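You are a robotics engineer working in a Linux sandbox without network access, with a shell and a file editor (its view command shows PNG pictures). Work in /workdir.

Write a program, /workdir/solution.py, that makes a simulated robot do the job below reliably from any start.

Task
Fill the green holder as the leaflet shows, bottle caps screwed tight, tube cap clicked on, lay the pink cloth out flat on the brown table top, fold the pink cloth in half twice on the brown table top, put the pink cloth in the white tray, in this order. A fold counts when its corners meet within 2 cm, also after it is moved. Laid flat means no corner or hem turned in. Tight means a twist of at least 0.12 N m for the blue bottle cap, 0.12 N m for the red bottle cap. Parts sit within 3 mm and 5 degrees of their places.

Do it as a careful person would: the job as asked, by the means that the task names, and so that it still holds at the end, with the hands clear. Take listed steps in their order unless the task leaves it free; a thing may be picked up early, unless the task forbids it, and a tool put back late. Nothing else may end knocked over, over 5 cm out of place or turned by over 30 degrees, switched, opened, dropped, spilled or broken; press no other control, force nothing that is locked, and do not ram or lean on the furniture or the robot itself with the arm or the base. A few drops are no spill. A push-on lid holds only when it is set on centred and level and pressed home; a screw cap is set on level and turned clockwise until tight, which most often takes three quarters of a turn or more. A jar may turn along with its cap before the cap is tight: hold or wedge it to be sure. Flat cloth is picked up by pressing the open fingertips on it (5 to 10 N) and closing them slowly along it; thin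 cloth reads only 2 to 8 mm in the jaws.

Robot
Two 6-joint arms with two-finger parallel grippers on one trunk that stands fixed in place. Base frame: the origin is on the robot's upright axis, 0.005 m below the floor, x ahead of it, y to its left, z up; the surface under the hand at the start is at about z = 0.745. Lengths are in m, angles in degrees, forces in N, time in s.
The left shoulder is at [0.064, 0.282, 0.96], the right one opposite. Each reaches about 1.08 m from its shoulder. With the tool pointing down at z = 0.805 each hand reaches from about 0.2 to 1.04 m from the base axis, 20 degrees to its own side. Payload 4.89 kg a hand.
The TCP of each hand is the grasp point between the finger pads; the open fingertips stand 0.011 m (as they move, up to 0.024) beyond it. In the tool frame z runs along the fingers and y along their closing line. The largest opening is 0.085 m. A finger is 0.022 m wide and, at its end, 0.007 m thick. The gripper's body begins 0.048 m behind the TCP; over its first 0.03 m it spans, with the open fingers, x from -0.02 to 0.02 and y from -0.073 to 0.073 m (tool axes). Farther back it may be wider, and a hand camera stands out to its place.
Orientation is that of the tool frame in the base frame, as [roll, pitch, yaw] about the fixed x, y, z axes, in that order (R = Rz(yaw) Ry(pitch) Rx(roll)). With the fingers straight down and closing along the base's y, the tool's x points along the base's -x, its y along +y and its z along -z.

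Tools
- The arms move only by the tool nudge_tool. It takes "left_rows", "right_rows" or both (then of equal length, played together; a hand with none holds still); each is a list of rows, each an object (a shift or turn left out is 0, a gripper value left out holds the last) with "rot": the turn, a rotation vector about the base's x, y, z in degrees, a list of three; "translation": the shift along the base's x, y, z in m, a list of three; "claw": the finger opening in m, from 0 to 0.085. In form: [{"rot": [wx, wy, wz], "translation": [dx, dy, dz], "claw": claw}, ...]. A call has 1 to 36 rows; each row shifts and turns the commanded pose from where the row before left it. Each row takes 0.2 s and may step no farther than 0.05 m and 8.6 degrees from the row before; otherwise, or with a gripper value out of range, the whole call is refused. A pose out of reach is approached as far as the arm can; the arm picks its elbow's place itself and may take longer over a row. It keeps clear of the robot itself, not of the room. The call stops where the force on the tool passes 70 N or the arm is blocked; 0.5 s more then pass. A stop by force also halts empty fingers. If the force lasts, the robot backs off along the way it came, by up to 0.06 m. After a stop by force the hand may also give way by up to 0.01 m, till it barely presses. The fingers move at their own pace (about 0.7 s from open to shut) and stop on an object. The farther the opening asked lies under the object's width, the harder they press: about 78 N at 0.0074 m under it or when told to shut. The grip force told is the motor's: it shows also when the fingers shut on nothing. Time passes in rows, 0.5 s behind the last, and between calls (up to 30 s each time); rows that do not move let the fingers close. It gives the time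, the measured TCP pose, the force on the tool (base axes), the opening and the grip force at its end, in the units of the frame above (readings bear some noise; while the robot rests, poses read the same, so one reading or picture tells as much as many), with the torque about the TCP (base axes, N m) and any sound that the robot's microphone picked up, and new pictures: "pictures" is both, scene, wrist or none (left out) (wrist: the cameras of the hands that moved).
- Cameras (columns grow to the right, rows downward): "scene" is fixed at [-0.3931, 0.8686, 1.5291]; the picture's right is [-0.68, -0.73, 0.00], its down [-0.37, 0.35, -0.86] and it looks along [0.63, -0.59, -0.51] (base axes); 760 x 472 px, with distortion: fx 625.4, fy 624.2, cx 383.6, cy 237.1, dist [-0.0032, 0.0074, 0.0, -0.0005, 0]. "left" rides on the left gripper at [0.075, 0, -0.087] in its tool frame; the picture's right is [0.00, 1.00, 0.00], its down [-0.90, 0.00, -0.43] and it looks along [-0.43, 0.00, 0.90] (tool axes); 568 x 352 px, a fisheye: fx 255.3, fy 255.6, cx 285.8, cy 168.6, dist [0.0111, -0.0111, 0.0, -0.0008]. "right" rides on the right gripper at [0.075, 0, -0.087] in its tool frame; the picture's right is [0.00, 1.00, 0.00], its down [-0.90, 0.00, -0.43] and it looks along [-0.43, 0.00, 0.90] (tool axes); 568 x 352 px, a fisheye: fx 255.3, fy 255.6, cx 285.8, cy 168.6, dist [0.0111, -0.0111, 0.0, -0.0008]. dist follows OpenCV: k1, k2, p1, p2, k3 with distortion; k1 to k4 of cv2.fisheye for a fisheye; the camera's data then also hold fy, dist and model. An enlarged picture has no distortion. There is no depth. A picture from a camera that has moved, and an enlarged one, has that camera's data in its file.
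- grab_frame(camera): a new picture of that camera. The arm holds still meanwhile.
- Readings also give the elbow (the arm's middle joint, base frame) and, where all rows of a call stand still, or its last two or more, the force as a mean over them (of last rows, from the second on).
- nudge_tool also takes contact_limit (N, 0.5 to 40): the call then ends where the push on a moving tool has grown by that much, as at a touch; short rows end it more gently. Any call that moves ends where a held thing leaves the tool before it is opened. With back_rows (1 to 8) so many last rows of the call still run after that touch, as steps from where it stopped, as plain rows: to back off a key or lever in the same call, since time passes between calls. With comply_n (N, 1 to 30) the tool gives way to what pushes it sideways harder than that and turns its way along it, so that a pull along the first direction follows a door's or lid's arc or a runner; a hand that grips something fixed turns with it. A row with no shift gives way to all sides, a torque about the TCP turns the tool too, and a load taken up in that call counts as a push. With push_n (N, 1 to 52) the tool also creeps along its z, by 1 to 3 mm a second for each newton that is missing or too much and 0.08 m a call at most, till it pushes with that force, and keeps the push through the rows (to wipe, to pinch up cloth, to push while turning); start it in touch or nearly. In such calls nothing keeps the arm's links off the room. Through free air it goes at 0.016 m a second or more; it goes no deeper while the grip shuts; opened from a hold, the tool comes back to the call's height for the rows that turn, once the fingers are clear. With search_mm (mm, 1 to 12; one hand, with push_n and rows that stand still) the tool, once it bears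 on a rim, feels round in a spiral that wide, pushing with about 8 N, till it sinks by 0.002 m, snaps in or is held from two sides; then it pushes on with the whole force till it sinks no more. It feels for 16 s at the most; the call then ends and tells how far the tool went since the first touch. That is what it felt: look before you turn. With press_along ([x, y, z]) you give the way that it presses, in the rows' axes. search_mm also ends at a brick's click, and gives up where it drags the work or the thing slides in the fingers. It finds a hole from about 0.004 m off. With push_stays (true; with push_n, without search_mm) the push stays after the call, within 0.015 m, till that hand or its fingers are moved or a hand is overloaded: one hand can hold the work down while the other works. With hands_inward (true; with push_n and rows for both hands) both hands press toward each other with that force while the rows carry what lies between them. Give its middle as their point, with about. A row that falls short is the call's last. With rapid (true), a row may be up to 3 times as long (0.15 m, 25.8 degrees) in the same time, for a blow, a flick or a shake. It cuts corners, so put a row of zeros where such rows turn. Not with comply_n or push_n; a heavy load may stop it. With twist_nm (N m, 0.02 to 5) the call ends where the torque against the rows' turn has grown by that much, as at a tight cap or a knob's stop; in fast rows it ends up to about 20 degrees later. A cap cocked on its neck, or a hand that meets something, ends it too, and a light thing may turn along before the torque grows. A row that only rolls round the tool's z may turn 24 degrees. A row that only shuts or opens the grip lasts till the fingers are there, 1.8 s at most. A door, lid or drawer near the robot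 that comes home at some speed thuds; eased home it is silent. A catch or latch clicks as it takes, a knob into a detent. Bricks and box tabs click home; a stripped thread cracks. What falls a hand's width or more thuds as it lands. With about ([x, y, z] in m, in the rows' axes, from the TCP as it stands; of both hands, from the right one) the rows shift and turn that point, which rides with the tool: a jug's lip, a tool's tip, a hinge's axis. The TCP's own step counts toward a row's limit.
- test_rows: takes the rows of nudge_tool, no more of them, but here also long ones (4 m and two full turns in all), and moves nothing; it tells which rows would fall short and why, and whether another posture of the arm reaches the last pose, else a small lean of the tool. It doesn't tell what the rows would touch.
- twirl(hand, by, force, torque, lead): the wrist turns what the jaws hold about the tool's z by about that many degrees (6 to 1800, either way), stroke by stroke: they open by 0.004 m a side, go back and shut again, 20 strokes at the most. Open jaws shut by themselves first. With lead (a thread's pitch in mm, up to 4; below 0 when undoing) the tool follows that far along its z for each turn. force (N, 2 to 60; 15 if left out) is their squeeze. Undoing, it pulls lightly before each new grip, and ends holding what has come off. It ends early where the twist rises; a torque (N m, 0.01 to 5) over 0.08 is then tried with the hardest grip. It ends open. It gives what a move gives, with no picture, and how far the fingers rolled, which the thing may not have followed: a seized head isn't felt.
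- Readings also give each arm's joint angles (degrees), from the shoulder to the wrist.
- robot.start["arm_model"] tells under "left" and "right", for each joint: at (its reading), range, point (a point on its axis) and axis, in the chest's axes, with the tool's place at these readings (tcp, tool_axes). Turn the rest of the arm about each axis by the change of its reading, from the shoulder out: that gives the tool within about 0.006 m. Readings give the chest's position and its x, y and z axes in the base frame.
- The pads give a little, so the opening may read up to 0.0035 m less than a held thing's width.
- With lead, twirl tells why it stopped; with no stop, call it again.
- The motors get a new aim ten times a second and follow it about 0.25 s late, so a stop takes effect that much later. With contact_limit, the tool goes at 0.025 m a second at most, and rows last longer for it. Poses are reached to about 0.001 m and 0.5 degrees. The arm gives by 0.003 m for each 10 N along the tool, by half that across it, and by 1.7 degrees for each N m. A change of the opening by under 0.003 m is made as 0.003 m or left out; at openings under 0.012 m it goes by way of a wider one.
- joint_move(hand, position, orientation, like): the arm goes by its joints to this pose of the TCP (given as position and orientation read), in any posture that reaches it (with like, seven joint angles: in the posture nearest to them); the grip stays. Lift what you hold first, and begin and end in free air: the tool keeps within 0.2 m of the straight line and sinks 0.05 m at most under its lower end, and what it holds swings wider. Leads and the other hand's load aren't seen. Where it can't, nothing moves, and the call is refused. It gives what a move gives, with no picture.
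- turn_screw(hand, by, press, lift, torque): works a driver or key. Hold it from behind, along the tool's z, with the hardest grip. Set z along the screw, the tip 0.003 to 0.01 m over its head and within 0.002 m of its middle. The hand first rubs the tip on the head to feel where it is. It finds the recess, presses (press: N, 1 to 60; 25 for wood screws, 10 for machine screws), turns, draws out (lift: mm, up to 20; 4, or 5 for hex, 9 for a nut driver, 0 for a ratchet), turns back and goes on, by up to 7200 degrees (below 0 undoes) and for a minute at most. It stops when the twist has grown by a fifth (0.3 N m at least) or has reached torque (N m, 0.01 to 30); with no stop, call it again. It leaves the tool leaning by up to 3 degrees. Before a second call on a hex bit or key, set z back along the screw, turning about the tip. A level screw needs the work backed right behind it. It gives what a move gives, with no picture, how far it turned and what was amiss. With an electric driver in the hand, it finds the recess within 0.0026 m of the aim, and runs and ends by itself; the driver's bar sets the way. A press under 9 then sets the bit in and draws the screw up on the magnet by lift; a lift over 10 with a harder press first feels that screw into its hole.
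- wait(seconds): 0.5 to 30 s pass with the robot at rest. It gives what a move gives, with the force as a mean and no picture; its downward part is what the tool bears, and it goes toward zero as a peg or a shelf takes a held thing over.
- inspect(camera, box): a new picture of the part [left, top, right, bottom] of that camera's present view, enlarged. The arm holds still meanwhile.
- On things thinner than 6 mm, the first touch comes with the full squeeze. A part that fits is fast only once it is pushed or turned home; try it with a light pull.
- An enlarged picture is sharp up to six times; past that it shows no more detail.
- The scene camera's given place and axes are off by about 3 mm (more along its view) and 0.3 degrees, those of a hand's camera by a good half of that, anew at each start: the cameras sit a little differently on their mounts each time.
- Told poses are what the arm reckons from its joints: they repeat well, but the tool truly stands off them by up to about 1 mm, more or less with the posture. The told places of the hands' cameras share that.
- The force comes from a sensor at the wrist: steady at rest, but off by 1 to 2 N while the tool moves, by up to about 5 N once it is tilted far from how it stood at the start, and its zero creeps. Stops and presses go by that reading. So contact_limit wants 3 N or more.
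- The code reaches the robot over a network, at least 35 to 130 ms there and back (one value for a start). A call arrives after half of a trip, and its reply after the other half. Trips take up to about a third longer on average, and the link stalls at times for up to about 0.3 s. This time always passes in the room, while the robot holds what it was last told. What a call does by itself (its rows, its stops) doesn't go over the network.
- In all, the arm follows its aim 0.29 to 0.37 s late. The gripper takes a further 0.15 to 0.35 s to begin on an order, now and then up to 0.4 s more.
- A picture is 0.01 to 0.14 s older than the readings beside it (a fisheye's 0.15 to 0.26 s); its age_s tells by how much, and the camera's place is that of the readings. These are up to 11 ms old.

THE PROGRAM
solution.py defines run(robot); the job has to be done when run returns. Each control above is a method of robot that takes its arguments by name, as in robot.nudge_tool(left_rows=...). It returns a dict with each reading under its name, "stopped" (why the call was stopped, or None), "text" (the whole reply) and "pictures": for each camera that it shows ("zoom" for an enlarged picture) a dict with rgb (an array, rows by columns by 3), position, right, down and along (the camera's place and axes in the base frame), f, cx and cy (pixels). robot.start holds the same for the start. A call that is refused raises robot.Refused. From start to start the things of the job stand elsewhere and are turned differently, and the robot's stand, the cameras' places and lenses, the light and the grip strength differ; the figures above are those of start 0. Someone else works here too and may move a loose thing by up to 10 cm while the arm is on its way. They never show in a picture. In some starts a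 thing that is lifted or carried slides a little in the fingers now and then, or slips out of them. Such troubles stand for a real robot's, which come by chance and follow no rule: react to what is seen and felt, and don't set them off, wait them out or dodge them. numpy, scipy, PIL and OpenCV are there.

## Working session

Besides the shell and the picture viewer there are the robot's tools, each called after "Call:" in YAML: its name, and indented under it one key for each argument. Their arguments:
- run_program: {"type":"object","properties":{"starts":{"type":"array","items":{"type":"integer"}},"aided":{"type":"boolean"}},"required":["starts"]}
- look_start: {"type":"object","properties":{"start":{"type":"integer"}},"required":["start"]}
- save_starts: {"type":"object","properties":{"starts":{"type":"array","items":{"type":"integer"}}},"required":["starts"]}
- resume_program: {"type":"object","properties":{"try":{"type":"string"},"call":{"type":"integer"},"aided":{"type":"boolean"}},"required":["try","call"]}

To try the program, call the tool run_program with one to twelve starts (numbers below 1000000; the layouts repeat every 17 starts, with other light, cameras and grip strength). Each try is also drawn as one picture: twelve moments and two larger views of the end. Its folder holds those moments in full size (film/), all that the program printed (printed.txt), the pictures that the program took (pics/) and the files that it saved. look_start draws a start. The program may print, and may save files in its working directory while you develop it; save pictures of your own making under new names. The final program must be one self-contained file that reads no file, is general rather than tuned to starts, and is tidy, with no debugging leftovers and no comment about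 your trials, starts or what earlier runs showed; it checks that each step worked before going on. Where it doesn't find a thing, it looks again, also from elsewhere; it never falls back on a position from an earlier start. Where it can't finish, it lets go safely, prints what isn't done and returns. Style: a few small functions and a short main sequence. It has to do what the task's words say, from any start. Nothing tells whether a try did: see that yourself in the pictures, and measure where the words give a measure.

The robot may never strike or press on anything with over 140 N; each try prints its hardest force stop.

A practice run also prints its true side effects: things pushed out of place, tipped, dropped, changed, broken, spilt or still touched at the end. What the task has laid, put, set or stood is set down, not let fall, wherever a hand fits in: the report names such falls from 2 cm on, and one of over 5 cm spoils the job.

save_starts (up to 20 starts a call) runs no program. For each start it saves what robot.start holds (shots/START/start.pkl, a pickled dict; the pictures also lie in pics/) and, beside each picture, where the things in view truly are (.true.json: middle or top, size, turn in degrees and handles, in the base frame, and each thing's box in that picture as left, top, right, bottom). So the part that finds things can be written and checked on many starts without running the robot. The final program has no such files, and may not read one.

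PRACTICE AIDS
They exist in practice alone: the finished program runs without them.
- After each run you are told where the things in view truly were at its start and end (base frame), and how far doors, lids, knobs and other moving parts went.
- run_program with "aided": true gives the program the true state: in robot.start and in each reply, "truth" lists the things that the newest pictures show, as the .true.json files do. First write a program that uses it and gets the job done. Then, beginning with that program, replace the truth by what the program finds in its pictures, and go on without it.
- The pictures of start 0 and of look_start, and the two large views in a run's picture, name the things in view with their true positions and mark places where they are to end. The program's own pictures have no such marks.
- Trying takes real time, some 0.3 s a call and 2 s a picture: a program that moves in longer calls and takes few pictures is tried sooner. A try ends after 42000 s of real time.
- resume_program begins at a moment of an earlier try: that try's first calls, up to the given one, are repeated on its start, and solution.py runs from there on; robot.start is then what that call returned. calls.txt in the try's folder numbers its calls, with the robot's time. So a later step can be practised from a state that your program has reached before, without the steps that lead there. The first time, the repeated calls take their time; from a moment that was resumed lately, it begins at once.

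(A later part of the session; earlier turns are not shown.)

```bash
cd /workdir && wc -l src/*.py exp/*.py
```

```text
   235 src/10_motion.py
    99 src/20_vision.py
   144 src/30_fit.py
   255 src/40_scene.py
   414 src/50_kit.py
    89 src/60_cloth.py
   253 src/70_spread.py
   147 src/80_fold.py
    16 src/90_run.py
    38 exp/c0.py
    38 exp/cl.py
    63 exp/dbg.py
    23 exp/e1.py
    18 exp/e2.py
    30 exp/e3.py
    20 exp/e4.py
    24 exp/e5.py
    21 exp/e6.py
    19 exp/e7.py
     9 exp/e8.py
     4 exp/f1.py
    11 exp/f2.py
    14 exp/f3.py
    11 exp/f4.py
    17 exp/f5.py
    18 exp/f6.py
    15 exp/f7.py
    11 exp/f8.py
    19 exp/f9.py
    19 exp/fx.py
    12 exp/g1.py
    14 exp/g2.py
    24 exp/g3.py
    15 exp/g4.py
    27 exp/g5.py
    26 exp/h1.py
    18 exp/h2.py
    20 exp/h3.py
    46 exp/k0.py
    18 exp/known.py
    84 exp/lib0.py
     9 exp/res.py
     5 exp/zz.py
  2412 total
```

```bash
cd /workdir && cat src/10_motion.py src/20_vision.py
```

```text
"""Fill the wiping-kit holder, then spread the pink cloth, fold it twice and lay it in the tray."""
import functools
import itertools
from dataclasses import dataclass

import cv2
import numpy as np
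from scipy import ndimage
from scipy.optimize import least_squares, minimize
from scipy.spatial import ConvexHull, KDTree
from scipy.spatial.transform import Rotation

HANDS = ("left", "right")
X, Y, Z = np.eye(3)
DOWN = np.diag([-1.0, 1.0, -1.0])
OPEN = 0.085


class Trouble(Exception):
    """A step did not work out."""


# ---------------------------------------------------------------- geometry

def unit(v):
    v = np.asarray(v, float)
    return v / np.maximum(np.linalg.norm(v, axis=-1, keepdims=True), 1e-12)


def norm(v):
    return np.linalg.norm(v, axis=-1)


def turn(axis, degrees):
    return Rotation.from_rotvec(unit(axis) * np.radians(degrees)).as_matrix()


def rotvec(matrix):
    return Rotation.from_matrix(matrix).as_rotvec(degrees=True)


def heading(v):
    return np.degrees(np.arctan2(v[1], v[0]))


def level(degrees):
    return np.array([np.cos(np.radians(degrees)), np.sin(np.radians(degrees)), 0.0])


def wrap(degrees, period=360):
    return (degrees + period / 2) % period - period / 2


def at_height(point, z):
    return np.array([point[0], point[1], z])


class Pose:
    """A rigid frame: position p and rotation matrix R."""

    def __init__(self, p=(0, 0, 0), R=None):
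        self.p = np.array(p, float)
        self.R = np.eye(3) if R is None else np.array(R, float)

    def __matmul__(self, other):
        return Pose(self(other.p), self.R @ other.R)

    def __call__(self, points):
        return np.asarray(points, float) @ self.R.T + self.p

    def inv(self):
        return Pose(-self.p @ self.R, self.R.T)

    def shifted(self, by):
        return Pose(self.p + by, self.R)

    def varied(self, step):
        """Shifted by step[:3] and turned about its origin by the rotation vector step[3:]."""
        return Pose(self.p + step[:3], Rotation.from_rotvec(step[3:]).as_matrix() @ self.R)

    def toward(self, other, share):
        spin = Rotation.from_matrix(other.R @ self.R.T).as_rotvec()
        return self.varied(np.r_[other.p - self.p, spin] * share)


def hand_down(point, camera_side, lean=0.0):
    """Fingers down at a point, the camera toward a heading; lean tips the wrist away from the camera."""
    return Pose(point, turn(Z, camera_side + 180) @ turn(Y, lean) @ DOWN)


# ---------------------------------------------------------------- arms

class Arm:
    """Closed-form reach and wrist roll of one arm, with the elbow up."""

    def __init__(self, model, chest):
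        points, axes = np.array(model["point"]) + chest, np.array(model["axis"])
        gap = lambda a, b, axis: norm(np.cross(b - a, unit(axis)))
        self.base = at_height(points[0], points[1][2])
        self.longest = gap(points[1], points[3], axes[1]) + gap(points[3], points[4], axes[1])
        self.offset = (points[5] - self.base) @ unit(axes[1])
        self.wrist = gap(points[5], points[6], axes[6])
        self.flange = gap(points[5], model["tcp"] + chest, axes[5])
        self.table = None

    def wrist_links(self, p, along):
        """The axis of the middle wrist joint, and the three wrist joints' places up to the forearm's end."""
        centre = p - self.flange * along
        out = centre - self.base
        across = level(heading(out) + 90 - np.degrees(np.arcsin(np.clip(self.offset / norm(out[:2]), -1, 1))))
        axis = np.cross(along, across)
        return axis, centre - np.cumsum([0 * Z, self.wrist * unit(axis), self.offset * across], axis=0)

    def wrist_points(self, pose):
        """Points all round the wrist's housings."""
        joints = self.wrist_links(pose.p, pose.R[:, 2])[1]
        line = np.linspace(joints[:-1], joints[1:], 5).reshape(-1, 1, 3)
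        return (line + 0.062 * unit(list(itertools.product((-1, 0, 1), repeat=3)))).reshape(-1, 3)

    def roll(self, pose):
        back = -self.wrist_links(pose.p, pose.R[:, 2])[0]
        return np.degrees(np.arctan2(np.cross(back, pose.R[:, 0]) @ pose.R[:, 2], back @ pose.R[:, 0]))

    def reaches(self, pose):
        """Whether the pose is in reach, with the wrist short of the wall at the table's right end."""
        axis, joints = self.wrist_links(pose.p, pose.R[:, 2])
        if self.table and self.table.inv()(joints)[:, 1].min() < -0.515:
            return False
        return 0.2 < norm(joints[2] - self.base) < self.longest - 0.006 and norm(axis) > 0.35 and abs(self.roll(pose)) < 171

    def within_reach(self, pose):
        """The pose, drawn toward the arm's base if it lies too far out."""
        for _ in range(3):
            excess = norm(self.wrist_links(pose.p, pose.R[:, 2])[1][2] - self.base) - self.longest + 0.004
            if excess > 0:
                pose = pose.shifted(unit(at_height(self.base - pose.p, 0)) * excess)
        return pose

    def between(self, start, end, share):
        """A pose on the way from start to end that keeps the wrist roll inside its range."""
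        p = start.p + (end.p - start.p) * share
        along = unit(start.R[:, 2] * (1 - share) + end.R[:, 2] * share)
        roll = self.roll(start) * (1 - share) + self.roll(end) * share
        x = turn(along, roll) @ -unit(self.wrist_links(p, along)[0])
        return Pose(p, np.c_[x, np.cross(along, x), along])


def resample(paths, step, degrees):
    """Spread rows evenly over dense paths (one per hand), so that no row is longer than asked."""
    lengths = [[max(norm(b.p - a.p) / step, norm(rotvec(b.R @ a.R.T)) / degrees)
                for a, b in zip(path, path[1:])] for path in paths.values()]
    run = np.r_[0, np.cumsum(np.max(lengths, axis=0) + 1e-9)]
    marks = np.interp(np.linspace(0, run[-1], int(np.ceil(run[-1])) + 1), run, np.arange(len(run)))
    index = np.minimum(marks.astype(int), len(run) - 2)
    return {hand: [path[i].toward(path[i + 1], mark - i) for i, mark in zip(index, marks)]
            for hand, path in paths.items()}


def rows_along(path):
    return [{"translation": (b.p - a.p).tolist(), "rot": rotvec(b.R @ a.R.T).tolist()} for a, b in zip(path, path[1:])]


class Rig:
    """The robot with its latest readings, and moves given as poses."""

    def __init__(self, robot):
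        self.robot = robot
        self.reading = dict(robot.start)
        chest = np.array(robot.start["chest position"])
        self.arm = {hand: Arm(robot.start["arm_model"][hand], chest) for hand in HANDS}
        self.mount, self.browns, self.heard = {hand: Pose() for hand in HANDS}, {}, ""

    def call(self, control, **arguments):
        reply = getattr(self.robot, control)(**arguments)
        self.reading.update(reply)
        self.heard += str(reply.get("heard", ""))
        return reply

    def pose(self, hand):
        angles = self.reading[hand + "_orientation"]
        return Pose(self.reading[hand + "_position"], Rotation.from_euler("xyz", angles, degrees=True).as_matrix())

    def width(self, hand):
        return self.reading[hand + "_gripper_width"]

    def force(self, hand):
        return np.array(self.reading[hand + "_wrist_force"])

    def rows(self, rows, **options):
        """Play rows for one or both hands; tells why they were stopped, or None."""
        for first in range(0, max(map(len, rows.values())), 36):
            part = {hand + "_rows": each[first:first + 36] for hand, each in rows.items()}
            reply = self.call("nudge_tool", **part, **options)
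            if reply["stopped"] or "out of reach" in reply["text"]:
                return reply["stopped"] or "out of reach"
        return None

    def follow(self, paths, step=0.045, degrees=8.0, claw=None, rest=0, **options):
        """Run the hands together through dense lists of poses, from where they stand."""
        paths = resample({hand: [self.pose(hand)] + list(path) for hand, path in paths.items()}, step, degrees)
        rows = {hand: rows_along([start, *map(self.arm[hand].within_reach, way)]) + [{}] * rest
                for hand, (start, *way) in paths.items()}
        if claw is not None:
            for each in rows.values():
                each[0]["claw"] = float(min(claw, OPEN))
        return self.rows(rows, **options)

    def route(self, hand, *stops):
        legs = zip((self.pose(hand),) + stops, stops)
        return [self.arm[hand].between(a, b, share) for a, b in legs for share in np.linspace(0, 1, 13)[1:]]

    def move(self, hand, *stops, **options):
        return self.follow({hand: self.route(hand, *stops)}, **options)

    def move_both(self, stops, **options):
        return self.follow({hand: self.route(hand, *each) for hand, each in stops.items()}, **options)

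    def shift(self, hand, by, **options):
        return self.follow({hand: [self.pose(hand).shifted(by)]}, **options)

    def can_move(self, stops):
        """Whether the arms would get through the poses, with arms and hands clear of each other."""
        routes = {hand: self.route(hand, *each) for hand, each in stops.items()}
        pairs = zip(*(routes.get(hand, itertools.repeat(self.pose(hand))) for hand in HANDS))
        if min(hand_gap(left.inv() @ right) for left, right in pairs) < 0.006:
            return False
        skip = 4 if max(map(len, stops.values())) <= 12 else 6
        rows = {hand + "_rows": rows_along(([self.pose(hand)] + route)[::skip]) for hand, route in routes.items()}
        try:
            return "fall short" not in self.robot.test_rows(**rows)["text"]
        except self.robot.Refused:
            return False

    def grip(self, hands, width, **options):
        return self.rows({hand: [{"claw": float(np.clip(width, 0, OPEN))}] for hand in hands}, **options)


# ---------------------------------------------------------------- pictures

# Hues as (log red/green, log blue/green), counted from the hue of the brown table top; shade deepens them.
HUES = {"brown": [(0, 0), (-0.04, 0.06)], "white": [(-0.22, 0.24), (-0.17, 0.13), (-0.28, 0.08)],
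        "pink": [(0.03, 0.32), (0.1, 0.23)], "yellow": [(-0.06, -0.55), (0, -1.1)], "orange": [(0.48, -0.62), (0.5, -1.0)],
        "red": [(0.5, 0.2), (0.85, -0.15), (0.92, -0.55)], "purple": [(0.08, 0.7), (0.33, 1.05)],
        "blue": [(-0.52, 0.65), (-0.7, 0.85)], "teal": [(-0.83, 0.28)], "green": [(-0.55, -0.05), (-0.95, -0.3)]}
COLOURS = list(HUES) + ["black"]
CAMERA = Pose([0.075, 0, -0.087], np.c_[Y, unit([-0.9026, 0, -0.4305]), unit([-0.4305, 0, 0.9026])])
FREE_VIEW = 17.0


class View:
    """An enlarged (distortion-free) picture of a hand camera, with the colour of each pixel."""

    def __init__(self, rig, hand, picture):
        self.mount, self.hand = rig.mount, hand
        self.tool, self.opening = rig.pose(hand), rig.width(hand)
        axes = np.c_[picture["right"], picture["down"], picture["along"]]
        self.told = Pose(picture["position"], Rotation.from_matrix(axes).as_matrix())
        self.f, self.middle = picture["f"], np.array([picture["cx"], picture["cy"]])
        self.rgb = np.asarray(picture["rgb"], np.float32)
        self.shape = self.rgb.shape[:2]
        self.hidden = shadow(self, self.tool, fingers(self.opening))
        self.classify(rig.browns)

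    @property
    def camera(self):
        return self.told @ self.mount[self.hand]

    def classify(self, browns):
        logs = np.log(cv2.GaussianBlur(self.rgb, (0, 0), 1.0) + 4)
        tones = np.dstack([logs[..., [0, 2]] - logs[..., [1]], logs.mean(axis=2)])
        some = tones[::4, ::4][self.hidden[::4, ::4] == 0]
        brown = browns.get(self.hand, np.array([0.2, -0.28, 4.5]))
        for reach in (0.1, 0.08) if self.hand in browns else (0.2, 0.14, 0.1, 0.08):
            near = (norm(some[:, :2] - brown[:2]) < reach) & (some[:, 2] > 3.7)
            if near.mean() > 0.06:
                brown = np.median(some[near], axis=0)
        if near.mean() > 0.35:
            browns[self.hand] = brown
        self.hue, self.light = np.float32(tones - brown)[..., :2], tones[..., 2] - brown[2]
        gaps = [np.min([norm(self.hue - np.float32(hue)) for hue in hues], axis=0) for hues in HUES.values()]
        self.colours = np.argmin(gaps, axis=0)
        dark = self.light < np.where(self.mask("white"), -0.55, -1.0)
        self.colours[dark & self.mask("brown", "white", "pink")] = COLOURS.index("black")

    def mask(self, *names):
        return np.isin(self.colours, [COLOURS.index(name) for name in names])

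    def pixels(self, points):
        local = self.camera.inv()(points)
        return local[..., :2] / np.maximum(local[..., 2:], 1e-3) * self.f + self.middle

    def on_plane(self, pixels, z):
        camera = self.camera
        rays = np.c_[(np.reshape(pixels, (-1, 2)) - self.middle) / self.f, np.ones(np.size(pixels) // 2)] @ camera.R.T
        return camera.p + rays * (z - camera.p[2]) / np.minimum(rays[:, 2:], -0.02)

    def holds(self, pixels, margin=2):
        return np.all((pixels >= margin) & (pixels < np.array(self.shape[::-1]) - 1 - margin), axis=-1)


def picture(rig, hand, points):
    """An enlarged picture that takes in the given points, as far as the camera sees them."""
    lens = rig.robot.start["pictures"][hand]
    local = (rig.pose(hand) @ CAMERA).inv()(points)
    angle = np.minimum(np.arctan2(norm(local[:, :2]), local[:, 2]), 1.0)
    spots = unit(local[:, :2]) * angle[:, None] * lens["f"] + [lens["cx"], lens["cy"]]
    size = np.array(lens["rgb"].shape[1::-1])
    low = np.clip(spots.min(axis=0), 0, size - 60)
    high = np.clip(spots.max(axis=0), low + 60, size)
    reply = rig.call("inspect", camera=hand, box=[int(v) for v in (*low, *high)])
    return View(rig, hand, reply["pictures"]["zoom"])


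def ring(centre, radius):
    return np.array([centre + radius * level(angle) for angle in range(0, 360, 30)])


def viewpoint(arm, target, height, side=180.0):
    """A reachable hand pose whose camera sees the target, clear of the fingers, from about overhead."""
    for back in np.arange(0, 0.6, 0.02):
        eye = target + height * Z + back * unit(at_height(arm.base - target, 0))
        along = unit(target - eye)
        right = unit(np.cross(along, level(side)))
        pose = Pose(eye, turn(right, -FREE_VIEW) @ np.c_[right, np.cross(along, right), along]) @ CAMERA.inv()
        if arm.reaches(pose):
            return pose
    raise Trouble("a place to look at is out of reach")


def outlines(mask, least):
    """Outer contours of the mask's patches of at least so many pixels, the largest first."""
    found = cv2.findContours(mask.astype(np.uint8), cv2.RETR_EXTERNAL, cv2.CHAIN_APPROX_NONE)[0]
    found = sorted(found, key=cv2.contourArea, reverse=True)
    return [each[:, 0].astype(float) for each in found if cv2.contourArea(each) >= least]
```

```bash
cd /workdir && cat src/30_fit.py src/40_scene.py
```

```text
# ---------------------------------------------------------------- fitting shapes to pictures

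def solid(sections, offset=(0, 0, 0)):
    """Corner points of a convex body from its sections: (z, half x, half y, corner radius), in mm."""
    c, s, _ = np.array([level(angle) for angle in np.arange(5.625, 360, 11.25)]).T
    rings = [np.c_[np.sign(c) * (a - r) + r * c, np.sign(s) * (b - r) + r * s, np.full(len(c), z)]
             for z, a, b, r in sections]
    return np.concatenate(rings) / 1000 + offset


def shadow(view, pose, solids):
    """The pixels that the solids cover."""
    mask = np.zeros(view.shape, np.uint8)
    for corners in solids:
        hull = cv2.convexHull(np.int32(np.clip(view.pixels(pose(corners)), -4000, 4000) * 16))
        cv2.fillConvexPoly(mask, hull, 1, shift=4)
    return mask


def around(loop, spots, step):
    """Points round a closed loop, evenly spread by its spots, each with a second one a little farther on."""
    run = np.r_[0, np.cumsum(norm(spots - np.roll(spots, -1, axis=0)))]
    marks = np.arange(step / 2, run[-1] - step / 4, step)
    return np.stack([np.stack([np.interp(at, run, np.r_[axis, axis[0]]) for axis in loop.T], axis=1)
                     for at in (marks, marks + step / 4)], axis=1)


def silhouette(view, pose, solids):
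    """The solids' common outline in a view, clockwise, as pairs of points in their own frame."""
    inside, pairs = cv2.erode(shadow(view, pose, solids), np.ones((5, 5), np.uint8)), []
    for corners in solids:
        spots = np.float32(view.pixels(pose(corners)))
        order = cv2.convexHull(spots, returnPoints=False)[:, 0]
        pairs.append(around(corners[order], spots[order], max(2.0, cv2.arcLength(spots[order], True) / 150)))
    pairs = np.concatenate(pairs)
    return pairs[sample(inside, view.pixels(pose(pairs)))[:, 0] == 0]


def sample(image, spots):
    return cv2.remap(np.float32(image), *np.float32(spots).transpose(2, 0, 1), cv2.INTER_LINEAR,
                     borderMode=cv2.BORDER_REPLICATE)


def edges(view, mask, spots, normals, reach):
    """How far along each normal the mask ends at an edge of the picture; nan where it does not."""
    steps = np.arange(-reach - 3, reach + 3.01, 0.25)
    lines = spots[:, None] + normals[:, None] * steps[:, None]
    leaving = -ndimage.gaussian_filter1d(sample(mask, lines), 8, axis=1, order=1) * 20
    contrast = norm(ndimage.gaussian_filter1d(sample(np.sqrt(view.rgb), lines), 3, axis=1, order=1))
    score = (leaving > 0.5) * (abs(steps) <= reach) * contrast ** 0.5 / (1 + (steps / reach) ** 2)
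    return np.where(score.max(axis=1) > 0, steps[score.argmax(axis=1)], np.nan)


def fit(view, mask, outline, pose, freedom, hidden=0, reach=0.005):
    """Shift and turn a shape till its outline lies on the mask's edges; gives the pose and the share that agrees.

    freedom tells how far it may go along (m) and about (degrees) x, y and z; hidden pixels do not count.
    """
    scale = np.r_[freedom[:3], np.radians(freedom[3:])]
    placed = lambda u: pose.varied(u * scale)
    hidden = cv2.dilate(np.zeros(view.shape, np.uint8) | hidden, np.ones((7, 7), np.uint8))
    u, grain = np.zeros(6), norm(pose.p - view.camera.p) / view.f
    for span in np.maximum(np.array([reach, reach * 0.6, 0.0015, 0.001]) / grain, 2.5):
        pairs = outline(placed(u))
        spots = view.pixels(placed(u)(pairs))
        shown = view.holds(spots[:, 0], 4) & (sample(hidden, spots)[:, 0] == 0) if len(pairs) else []
        if np.sum(shown) < 12:
            return pose, 0.0
        points, spots = pairs[shown, 0], spots[shown]
        normals = unit(spots[:, 1] - spots[:, 0])[:, ::-1] * (1, -1)
        goals = spots[:, 0] + normals * edges(view, mask, spots[:, 0], normals, span)[:, None]
        misses = lambda u: np.sum((view.pixels(placed(u)(points)) - goals) * normals, axis=1)
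        costs = lambda u: np.r_[np.nan_to_num(np.arcsinh(misses(u) / max(span / 5, 0.5))), u]
        u = least_squares(costs, u, max_nfev=12).x
    return placed(u), np.sum(abs(misses(u)) < max(1.4, 0.0009 / grain)) / max(len(points), len(pairs) / 4)


# ---------------------------------------------------------------- the hand's own shape

def fingertip(opening):
    """How far the fingertips stand beyond the TCP."""
    return np.sqrt(0.0571 ** 2 - (opening / 2 - 0.0054) ** 2) - 0.0324


def both_fingers(sections, opening, outward):
    return [solid(sections, (0, side * (opening / 2 + outward), fingertip(opening))) for side in (1, -1)]


@functools.cache
def pads(opening):
    return both_fingers([(z, half, 3.2, 0) for z, half in ((-37, 11), (-4, 11), (-1.2, 9.8), (0, 7))], opening, 0.0032)


def fingers(opening):
    """Pads, finger backs, links and palm, in the tool frame."""
    links = [np.array([(x, side * y, z) for x in (-half, half)]) for side in (1, -1) for half, y, z in (
        (0.016, opening / 2, fingertip(opening) - 0.038), (0.016, opening / 2 + 0.014, fingertip(opening) - 0.038),
        (0.012, opening / 2 + 0.034, fingertip(opening) - 0.046), (0.014, 0.075, -0.075), (0.02, 0.01, -0.085))]
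    return (pads(opening) + both_fingers([(-38, 8, 4, 0), (-13, 8, 4, 0), (-7, 5, 3, 0)], opening, 0.010)
            + [np.concatenate(links[:5]), np.concatenate(links[5:]), solid([(-100, 20, 45, 0), (-48, 20, 15, 0)])])


@functools.cache
def hand_points(opening):
    """Points spread over the whole hand with its wrist and camera, in the tool frame."""
    rest = [solid([(-260, 45, 45, 45), (-100, 38, 38, 38)]), solid([(-125, 80, 18, 0), (-83, 80, 18, 0)], (0.022, 0, 0))]
    return np.concatenate([spread(corners) for corners in fingers(opening) + rest])


@functools.cache
def hand_tree():
    return KDTree(hand_points(OPEN))


def hand_gap(other):
    """How near the hands are, with the other one at a pose in this one's frame."""
    return hand_tree().query(other(hand_points(OPEN)), distance_upper_bound=0.02)[0].min()


def spread(corners):
    """Points all over the surface of a convex body."""
    shares = np.array([(a, b, 12 - a - b) for a in range(13) for b in range(13 - a)]) / 12
    points = (shares @ corners[ConvexHull(corners).simplices]).reshape(-1, 3)
    grid = np.clip(np.ptp(corners, axis=0).max() / 12, 0.003, 0.012)
    return np.r_[np.unique(corners, axis=0), points[np.unique(np.round(points / grid), axis=0, return_index=True)[1]]]


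def calibrate(rig, hand):
    """Correct the told place of a hand's camera by where it sees its own fingertips."""
    tool, opening = rig.pose(hand), rig.width(hand)
    view = picture(rig, hand, tool(np.concatenate(pads(opening + 0.015) + pads(opening - 0.025))))

    def outline(pose):
        pairs = silhouette(view, pose, pads(opening))
        _, aside, along = pairs[:, 0].T
        return pairs[((abs(aside) < opening / 2 + 0.003) | (along > fingertip(opening) - 0.006)) & (along > -0.015)]

    dark = view.mask("black") | view.mask("white") & (view.light < 0.1)
    seen, share = fit(view, dark, outline, tool, (0.003, 0.003, 0.003, 0, 0, 0))
    if share > 0.7:
        rig.mount[hand] = view.told.inv() @ view.camera.shifted(tool.p - seen.p)
    return share > 0.7


# ---------------------------------------------------------------- the things and the holder

def turned(*profile):
    """Sections of a round body from (z, radius) pairs."""
    return [(z, r, r, r) for z, r in profile]


def rounded(a, b, height, r):
    """Sections of a box with rounded edges."""
    steps = ((0, 1), (0.3 * r, 0.3), (r, 0), (height - r, 0), (height - 0.3 * r, 0.3), (height, 1))
    return [(z, a - r * inset, b - r * inset, r * (1 - inset) + 0.1) for z, inset in steps]


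def distance_to(sections, points):
    """About how far points (in the body's frame) are outside a body."""
    z, *sizes = np.array(sections, float).T / 1000
    a, b, r = (np.interp(points[:, 2], z, size) for size in sizes)
    corner = abs(points[:, :2]) - np.c_[a - r, b - r]
    out = np.c_[norm(np.maximum(corner, 0)) + np.minimum(corner.max(axis=1), 0) - r,
                np.maximum(z[0] - points[:, 2], points[:, 2] - z[-1])]
    return norm(np.maximum(out, 0)) + np.minimum(out.max(axis=1), 0)


class Thing:
    """A loose part: convex bodies round its z axis, from its foot up, and where it was seen last.

    It is held at the height hold, squeezed by give (mm). A dark end is not fitted; it only tells how the thing lies.
    """

    def __init__(self, name, colours, bodies, hold, dark_end=None, give=4):
        self.name, self.colours, self.hold, self.give = name, colours, hold / 1000, give / 1000
        self.bodies, self.dark_end = bodies + [dark_end] * bool(dark_end), dark_end
        self.solids = [solid(body) for body in bodies]
        self.coloured, self.corners = np.concatenate(self.solids), np.concatenate([solid(body) for body in self.bodies])
        self.points = np.concatenate([spread(solid(body)) for body in self.bodies])
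        self.half = np.array(bodies[0])[:, 1:3].max(axis=0) / 1000
        self.round, self.height = np.ptp(self.half) < 0.002, self.corners[:, 2].max()
        self.pose, self.trust, self.home = None, 0.0, False

    @property
    def upright(self):
        return self.pose.R[2, 2] > 0.97

    @property
    def middle(self):
        return self.pose(Z * self.height / 2)

    def mask(self, view):
        mask = cv2.morphologyEx(np.uint8(view.mask(*self.colours)), cv2.MORPH_CLOSE, np.ones((3, 3), np.uint8))
        return cv2.fillPoly(mask, [np.int32(patch) for patch in outlines(mask, 100)], 1)

    def fit(self, view, pose, freedom, hidden=0):
        return fit(view, self.mask(view), lambda at: silhouette(view, at, self.solids), pose, freedom, view.hidden | hidden)

    def resting(self, R):
        """Its pose, turned so, on a level surface with its middle over the origin."""
        return Pose(at_height(-R[:, 2] * self.height / 2, -np.min(self.corners @ R[2])), R)

    def rests(self):
        """The ways it can lie on a level surface: for each face, its poses all the way round."""
        for R in [np.eye(3), turn(X, 90)] + [turn(Y, 90)] * (not self.round):
            yaws = [0] if self.round and R[2, 2] > 0.5 else range(0, 360, 12)
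            yield [self.resting(turn(Z, yaw) @ R) for yaw in yaws]

    def laid_over(self, view, hull, pose):
        """A pose shifted to lie under a patch of a picture, and how well the two overlap."""
        for _ in range(2):
            middles = view.on_plane([middle_of(hull), middle_of(self.drawn(view, pose))], pose(self.coloured)[:, 2].mean())
            pose = pose.shifted(middles[0] - middles[1])
        return pose, self.overlap(view, hull, pose)

    def drawn(self, view, pose):
        return cv2.convexHull(np.float32(view.pixels(pose(self.coloured))))

    def overlap(self, view, hull, pose):
        drawn = self.drawn(view, pose)
        both = cv2.intersectConvexConvex(hull, drawn)[0]
        return both / (cv2.contourArea(hull) + cv2.contourArea(drawn) - both) * self.end_seen(view, pose)

    def askew(self, views, hulls):
        """The pose, turned any way, that best explains a patch in each of several views; and how well."""
        rays = [unit(view.on_plane(middle_of(hull), 0)[0] - view.camera.p) for view, hull in zip(views, hulls)]
        across = [np.eye(3) - np.outer(ray, ray) for ray in rays]
        middle = np.linalg.solve(sum(across), sum(each @ view.camera.p for each, view in zip(across, views)))
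        placed = lambda u: Pose(middle).varied(u * np.repeat([0.02, 1], 3)) @ Pose(-Z * self.coloured[:, 2].max() / 2)
        misfit = lambda u: 1 - np.mean([self.overlap(view, hull, placed(u)) for view, hull in zip(views, hulls)])
        starts = sorted(np.c_[np.zeros((300, 3)), Rotation.random(300, 0).as_rotvec()], key=misfit)[:4]
        best = min((minimize(misfit, u, method="Nelder-Mead", options={"initial_simplex": u + 0.2 * np.eye(7, 6), "maxfev": 300})
                    for u in starts), key=lambda result: result.fun)
        return placed(best.x), 1 - best.fun

    def shows(self, view, pose, mask):
        """How much of its place in a picture lies in a mask."""
        place = cv2.erode(shadow(view, pose, self.solids), np.ones((3, 3), np.uint8)) > 0
        return mask[place].sum() / max(place.sum(), 1)

    def sighting(self, view, guess):
        """The fitted pose on the table, and how far outline and colours bear it out."""
        pose, share = self.fit(view, guess, ANY_PLACE)
        tint = self.shows(view, pose, self.mask(view)) ** 0.5 * min(1, self.shows(view, pose, view.mask(self.colours[0])) / 0.3)
        whole = view.holds(view.pixels(pose(self.coloured))).mean()
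        return pose, share * tint * whole * self.end_seen(view, pose) * (1 if self.dark_end or pose.R[2, 2] > 0.9 else 0.9)

    def hollow(self, view):
        """Whether the middle of a cap's upper end is darker than its rim."""
        rim, middle = (sample(view.light, view.pixels(ring(self.pose(Z * self.height), r))[None]).mean() for r in (0.0098, 0.004))
        return rim - middle > 0.12

    def end_seen(self, view, pose):
        """A factor from 0.75 to 1 for how well a dark end shows where this pose puts it."""
        if not self.dark_end:
            return 1.0
        spots = view.pixels(pose(np.outer(np.linspace(0.72, 0.92, 6) * self.height, Z)))
        return 0.75 + 0.25 * np.mean((sample(view.light, spots[None]) < -0.4) & view.holds(spots))


def make_things():
    neck = [turned((61.5, 7.5), (70.5, 7.5), (74.5, 3.6)), turned((74, 3.7), (81, 1.9))]
    screw_cap = [turned((0, 11.3), (19.3, 11.3), (22.7, 9.6))]
    return {thing.name: thing for thing in (
        Thing("cleaner bottle", ("white", "blue", "teal"), [rounded(19, 12, 62, 4)] + neck, 47),
        Thing("anti-static bottle", ("white", "red", "orange"), [rounded(15, 11, 62, 4)] + neck, 47),
        Thing("block", ("teal",), [rounded(14, 20, 52.4, 3)], 39, give=9),
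        Thing("blower", ("orange",), [turned((0, 11), (7, 16.6), (20, 18.3), (34, 19), (46, 17.6), (53, 12.6), (61, 4.5))],
              38, turned((61, 4.2), (92, 1.8)), give=8),
        Thing("tube", ("purple",), [turned((0, 11), (61, 11)), turned((61, 8.4), (66, 7.8), (72, 3.4))], 48),
        Thing("brush", ("yellow",), [[(0, 6.2, 5.4, 4), (2, 8, 7, 5.5), (75, 8, 7, 5.5)]], 64, turned((75, 6.5), (115, 7.5))),
        Thing("blue cap", ("blue",), screw_cap, 14),
        Thing("red cap", ("red",), screw_cap, 14),
        Thing("tube cap", ("white",), [turned((0, 11.4), (15.8, 11.4))], 13))}


# The holder's frame lies in the middle of its top, with the labelled front toward -x.
HOLDER = [(-26, 31, 126, 0), (0, 31, 126, 0)]
POCKETS = {"cleaner bottle": (98, 12.7, 19.7, 0), "anti-static bottle": (52, 11.7, 15.7, 0),
           "brush": (18, 8.7, 8.7, 8.7), "tube": (-12, 11.7, 11.7, 11.7),
           "blower": (-54, 19.7, 19.7, 19.7), "block": (-101, 20.7, 14.7, 0)}
POCKET_DEPTH = 0.022
TABLE_FROM_HOLDER = Pose([0.059, -0.315, -0.026])
LEAFLET_FROM = 0.02
TRAY, TRAY_RIM, TRAY_Y = 0.22, 0.02, -0.33
ANY_PLACE = (0.01, 0.01, 0, 0, 0, 10)


def holder_rims():
    loops = [solid(HOLDER[1:])[::-1]] + [solid([(0, *size)], Y * y / 1000) for y, *size in POCKETS.values()]
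    return np.concatenate([around(loop, loop, 0.002) for loop in loops])


def fit_holder(view, pose, freedom, hidden=0, reach=0.005):
    green = view.mask("green")
    top = green & (view.light > np.percentile(view.light[green], 75) - 0.4) if green.any() else green
    rims = holder_rims()
    rims = rims[view.holds(view.pixels(pose(rims[:, 0])))]
    return fit(view, top, lambda _: rims, pose, freedom, view.hidden | hidden, reach)


def find_holder(view, height):
    """The holder's pose, from the green patch that its rims fit best; None if there is none."""
    found = []
    for patch in outlines(view.mask("green"), 800)[:3]:
        middle, sides, angle = cv2.minAreaRect(np.float32(view.on_plane(patch, height)[:, :2]))
        for yaw in np.array([0, 180]) + angle + 90 * (sides[0] > sides[1]):
            guess = Pose(at_height(middle, height), turn(Z, yaw))
            found.append(fit_holder(view, guess, (0.01, 0.01, 0.015, 0, 0, 3), reach=0.012))
    pose, share = max(found, key=lambda each: each[1], default=(None, 0))
    return pose if share > 0.55 else None


class Scene:
    """What is known of the table: its frame, the holder, the things and the cloth."""

    def __init__(self, holder):
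        self.holder, self.table = holder, holder @ TABLE_FROM_HOLDER
        self.z, self.tray = self.table.p[2], self.table @ Pose([-0.15, TRAY_Y, 0])
        self.things, self.cloth = make_things(), np.empty((0, 3))

    def known(self, but=None):
        return [thing for thing in self.things.values() if thing.pose and thing is not but]

    def covered(self, view, things):
        return shadow(view, Pose(), [thing.pose(solid(body)) for thing in things for body in thing.bodies])

    def top(self, view):
        """The pixels that show the table in front of the leaflet."""
        return shadow(view, self.table, [np.array([(x, y, 0) for x in (-0.338, LEAFLET_FROM) for y in (-0.21, 0.588)])])

    def bare(self, view):
        """The same without the holder and what it holds."""
        taken = shadow(view, self.holder, [solid(HOLDER)]) | self.covered(view, [t for t in self.known() if t.home])
        return self.top(view) & ~taken

    def patches(self, view, mask, thinnest=3):
        """The hulls of those patches of a mask that are large enough for a thing."""
        mask = cv2.morphologyEx(mask, cv2.MORPH_OPEN, np.ones((thinnest, thinnest), np.uint8))
        return [cv2.convexHull(np.float32(patch)) for patch in outlines(mask, (0.012 * view.f / (view.camera.p[2] - self.z)) ** 2)]

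    def strays(self, view, thing):
        """Patches of a thing's colours that no other thing accounts for."""
        alike = self.covered(view, [other for other in self.known(but=thing) if set(other.colours) & set(thing.colours)])
        return self.patches(view, thing.mask(view) & self.top(view) & ~cv2.dilate(alike | view.hidden, np.ones((7, 7), np.uint8)), 7)

    def guesses(self, view, thing):
        """Resting poses that might explain a patch of the thing's colours."""
        for hull in self.patches(view, thing.mask(view) & self.bare(view)):
            spot = view.on_plane(middle_of(hull), self.z)[0]
            for rests in thing.rests():
                laid = sorted((thing.laid_over(view, hull, rest.shifted(spot)) for rest in rests), key=lambda g: -g[1])
                yield from (pose for pose, overlap in laid[:3] if overlap > 0.5)

    def update(self, view):
        """Give each loose thing the place that a view, or else an earlier one, bears out best."""
        loose, sightings = [thing for thing in self.things.values() if not thing.home], []
        for thing in loose:
            guesses, thing.trust = list(self.guesses(view, thing)), thing.trust * 0.8
            if thing.pose and view.holds(view.pixels(thing.pose(thing.corners)), 8).all():
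                guesses, thing.trust = guesses + [thing.pose], 0.0
                if thing.shows(view, thing.pose, "brown") > 0.5:
                    thing.pose = None
            sightings += [(*thing.sighting(view, guess), thing) for guess in guesses]
        for pose, trust, thing in sorted(sightings, key=lambda sighting: -sighting[1]):
            middle = pose(Z * thing.height / 2)
            rivals = [thing] + [other for other in loose if other.pose and norm((other.middle - middle)[:2]) < 0.019]
            if trust > max(0.6, *(rival.trust for rival in rivals)):
                for rival in rivals:
                    rival.pose, rival.trust = None, 0.0
                thing.pose, thing.trust = pose, trust
        self.note_cloth(view)

    def note_cloth(self, view):
        pink = cv2.erode(np.uint8(view.mask("pink")) & self.bare(view), np.ones((7, 7), np.uint8))
        points = view.on_plane(np.argwhere(pink[::5, ::5])[:, ::-1] * 5, self.z + 0.01)
        self.cloth = np.r_[self.cloth[~view.holds(view.pixels(self.cloth))], points]

    def clearance(self, points, but=None):
        """How near points come to the leaflet, the tray's rim, the holder and the things; the cloth may be brushed."""
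        low = points[points[:, 2] < self.z + 0.15]
        x, y, z = self.table.inv()(points).T
        gaps = [np.maximum.reduce([LEAFLET_FROM + 0.4 * z - x, -0.12 - y, z - 0.28]).min()]
        x, y, z = abs(self.tray.inv()(points)).T
        gaps.append(np.maximum(abs(np.maximum(x, y) - TRAY / 2) - 0.004, z - TRAY_RIM).min())
        for pose, bodies in [(self.holder, [HOLDER])] + [(each.pose, each.bodies) for each in self.known(but)]:
            near = pose.inv()(low[norm(low - pose.p) < 0.16])
            gaps += [distance_to(body, near).min() for body in bodies if len(near)]
        lowest = low[low[:, 2] < self.z + 0.025]
        if len(lowest) and len(self.cloth):
            gaps.append(0.002 + KDTree(self.cloth[:, :2]).query(lowest[:, :2])[0].min() / 2)
        return min(gaps)


def middle_of(polygon):
    moments = cv2.moments(polygon)
    return np.array([moments["m10"], moments["m01"]]) / max(moments["m00"], 1e-9)
```

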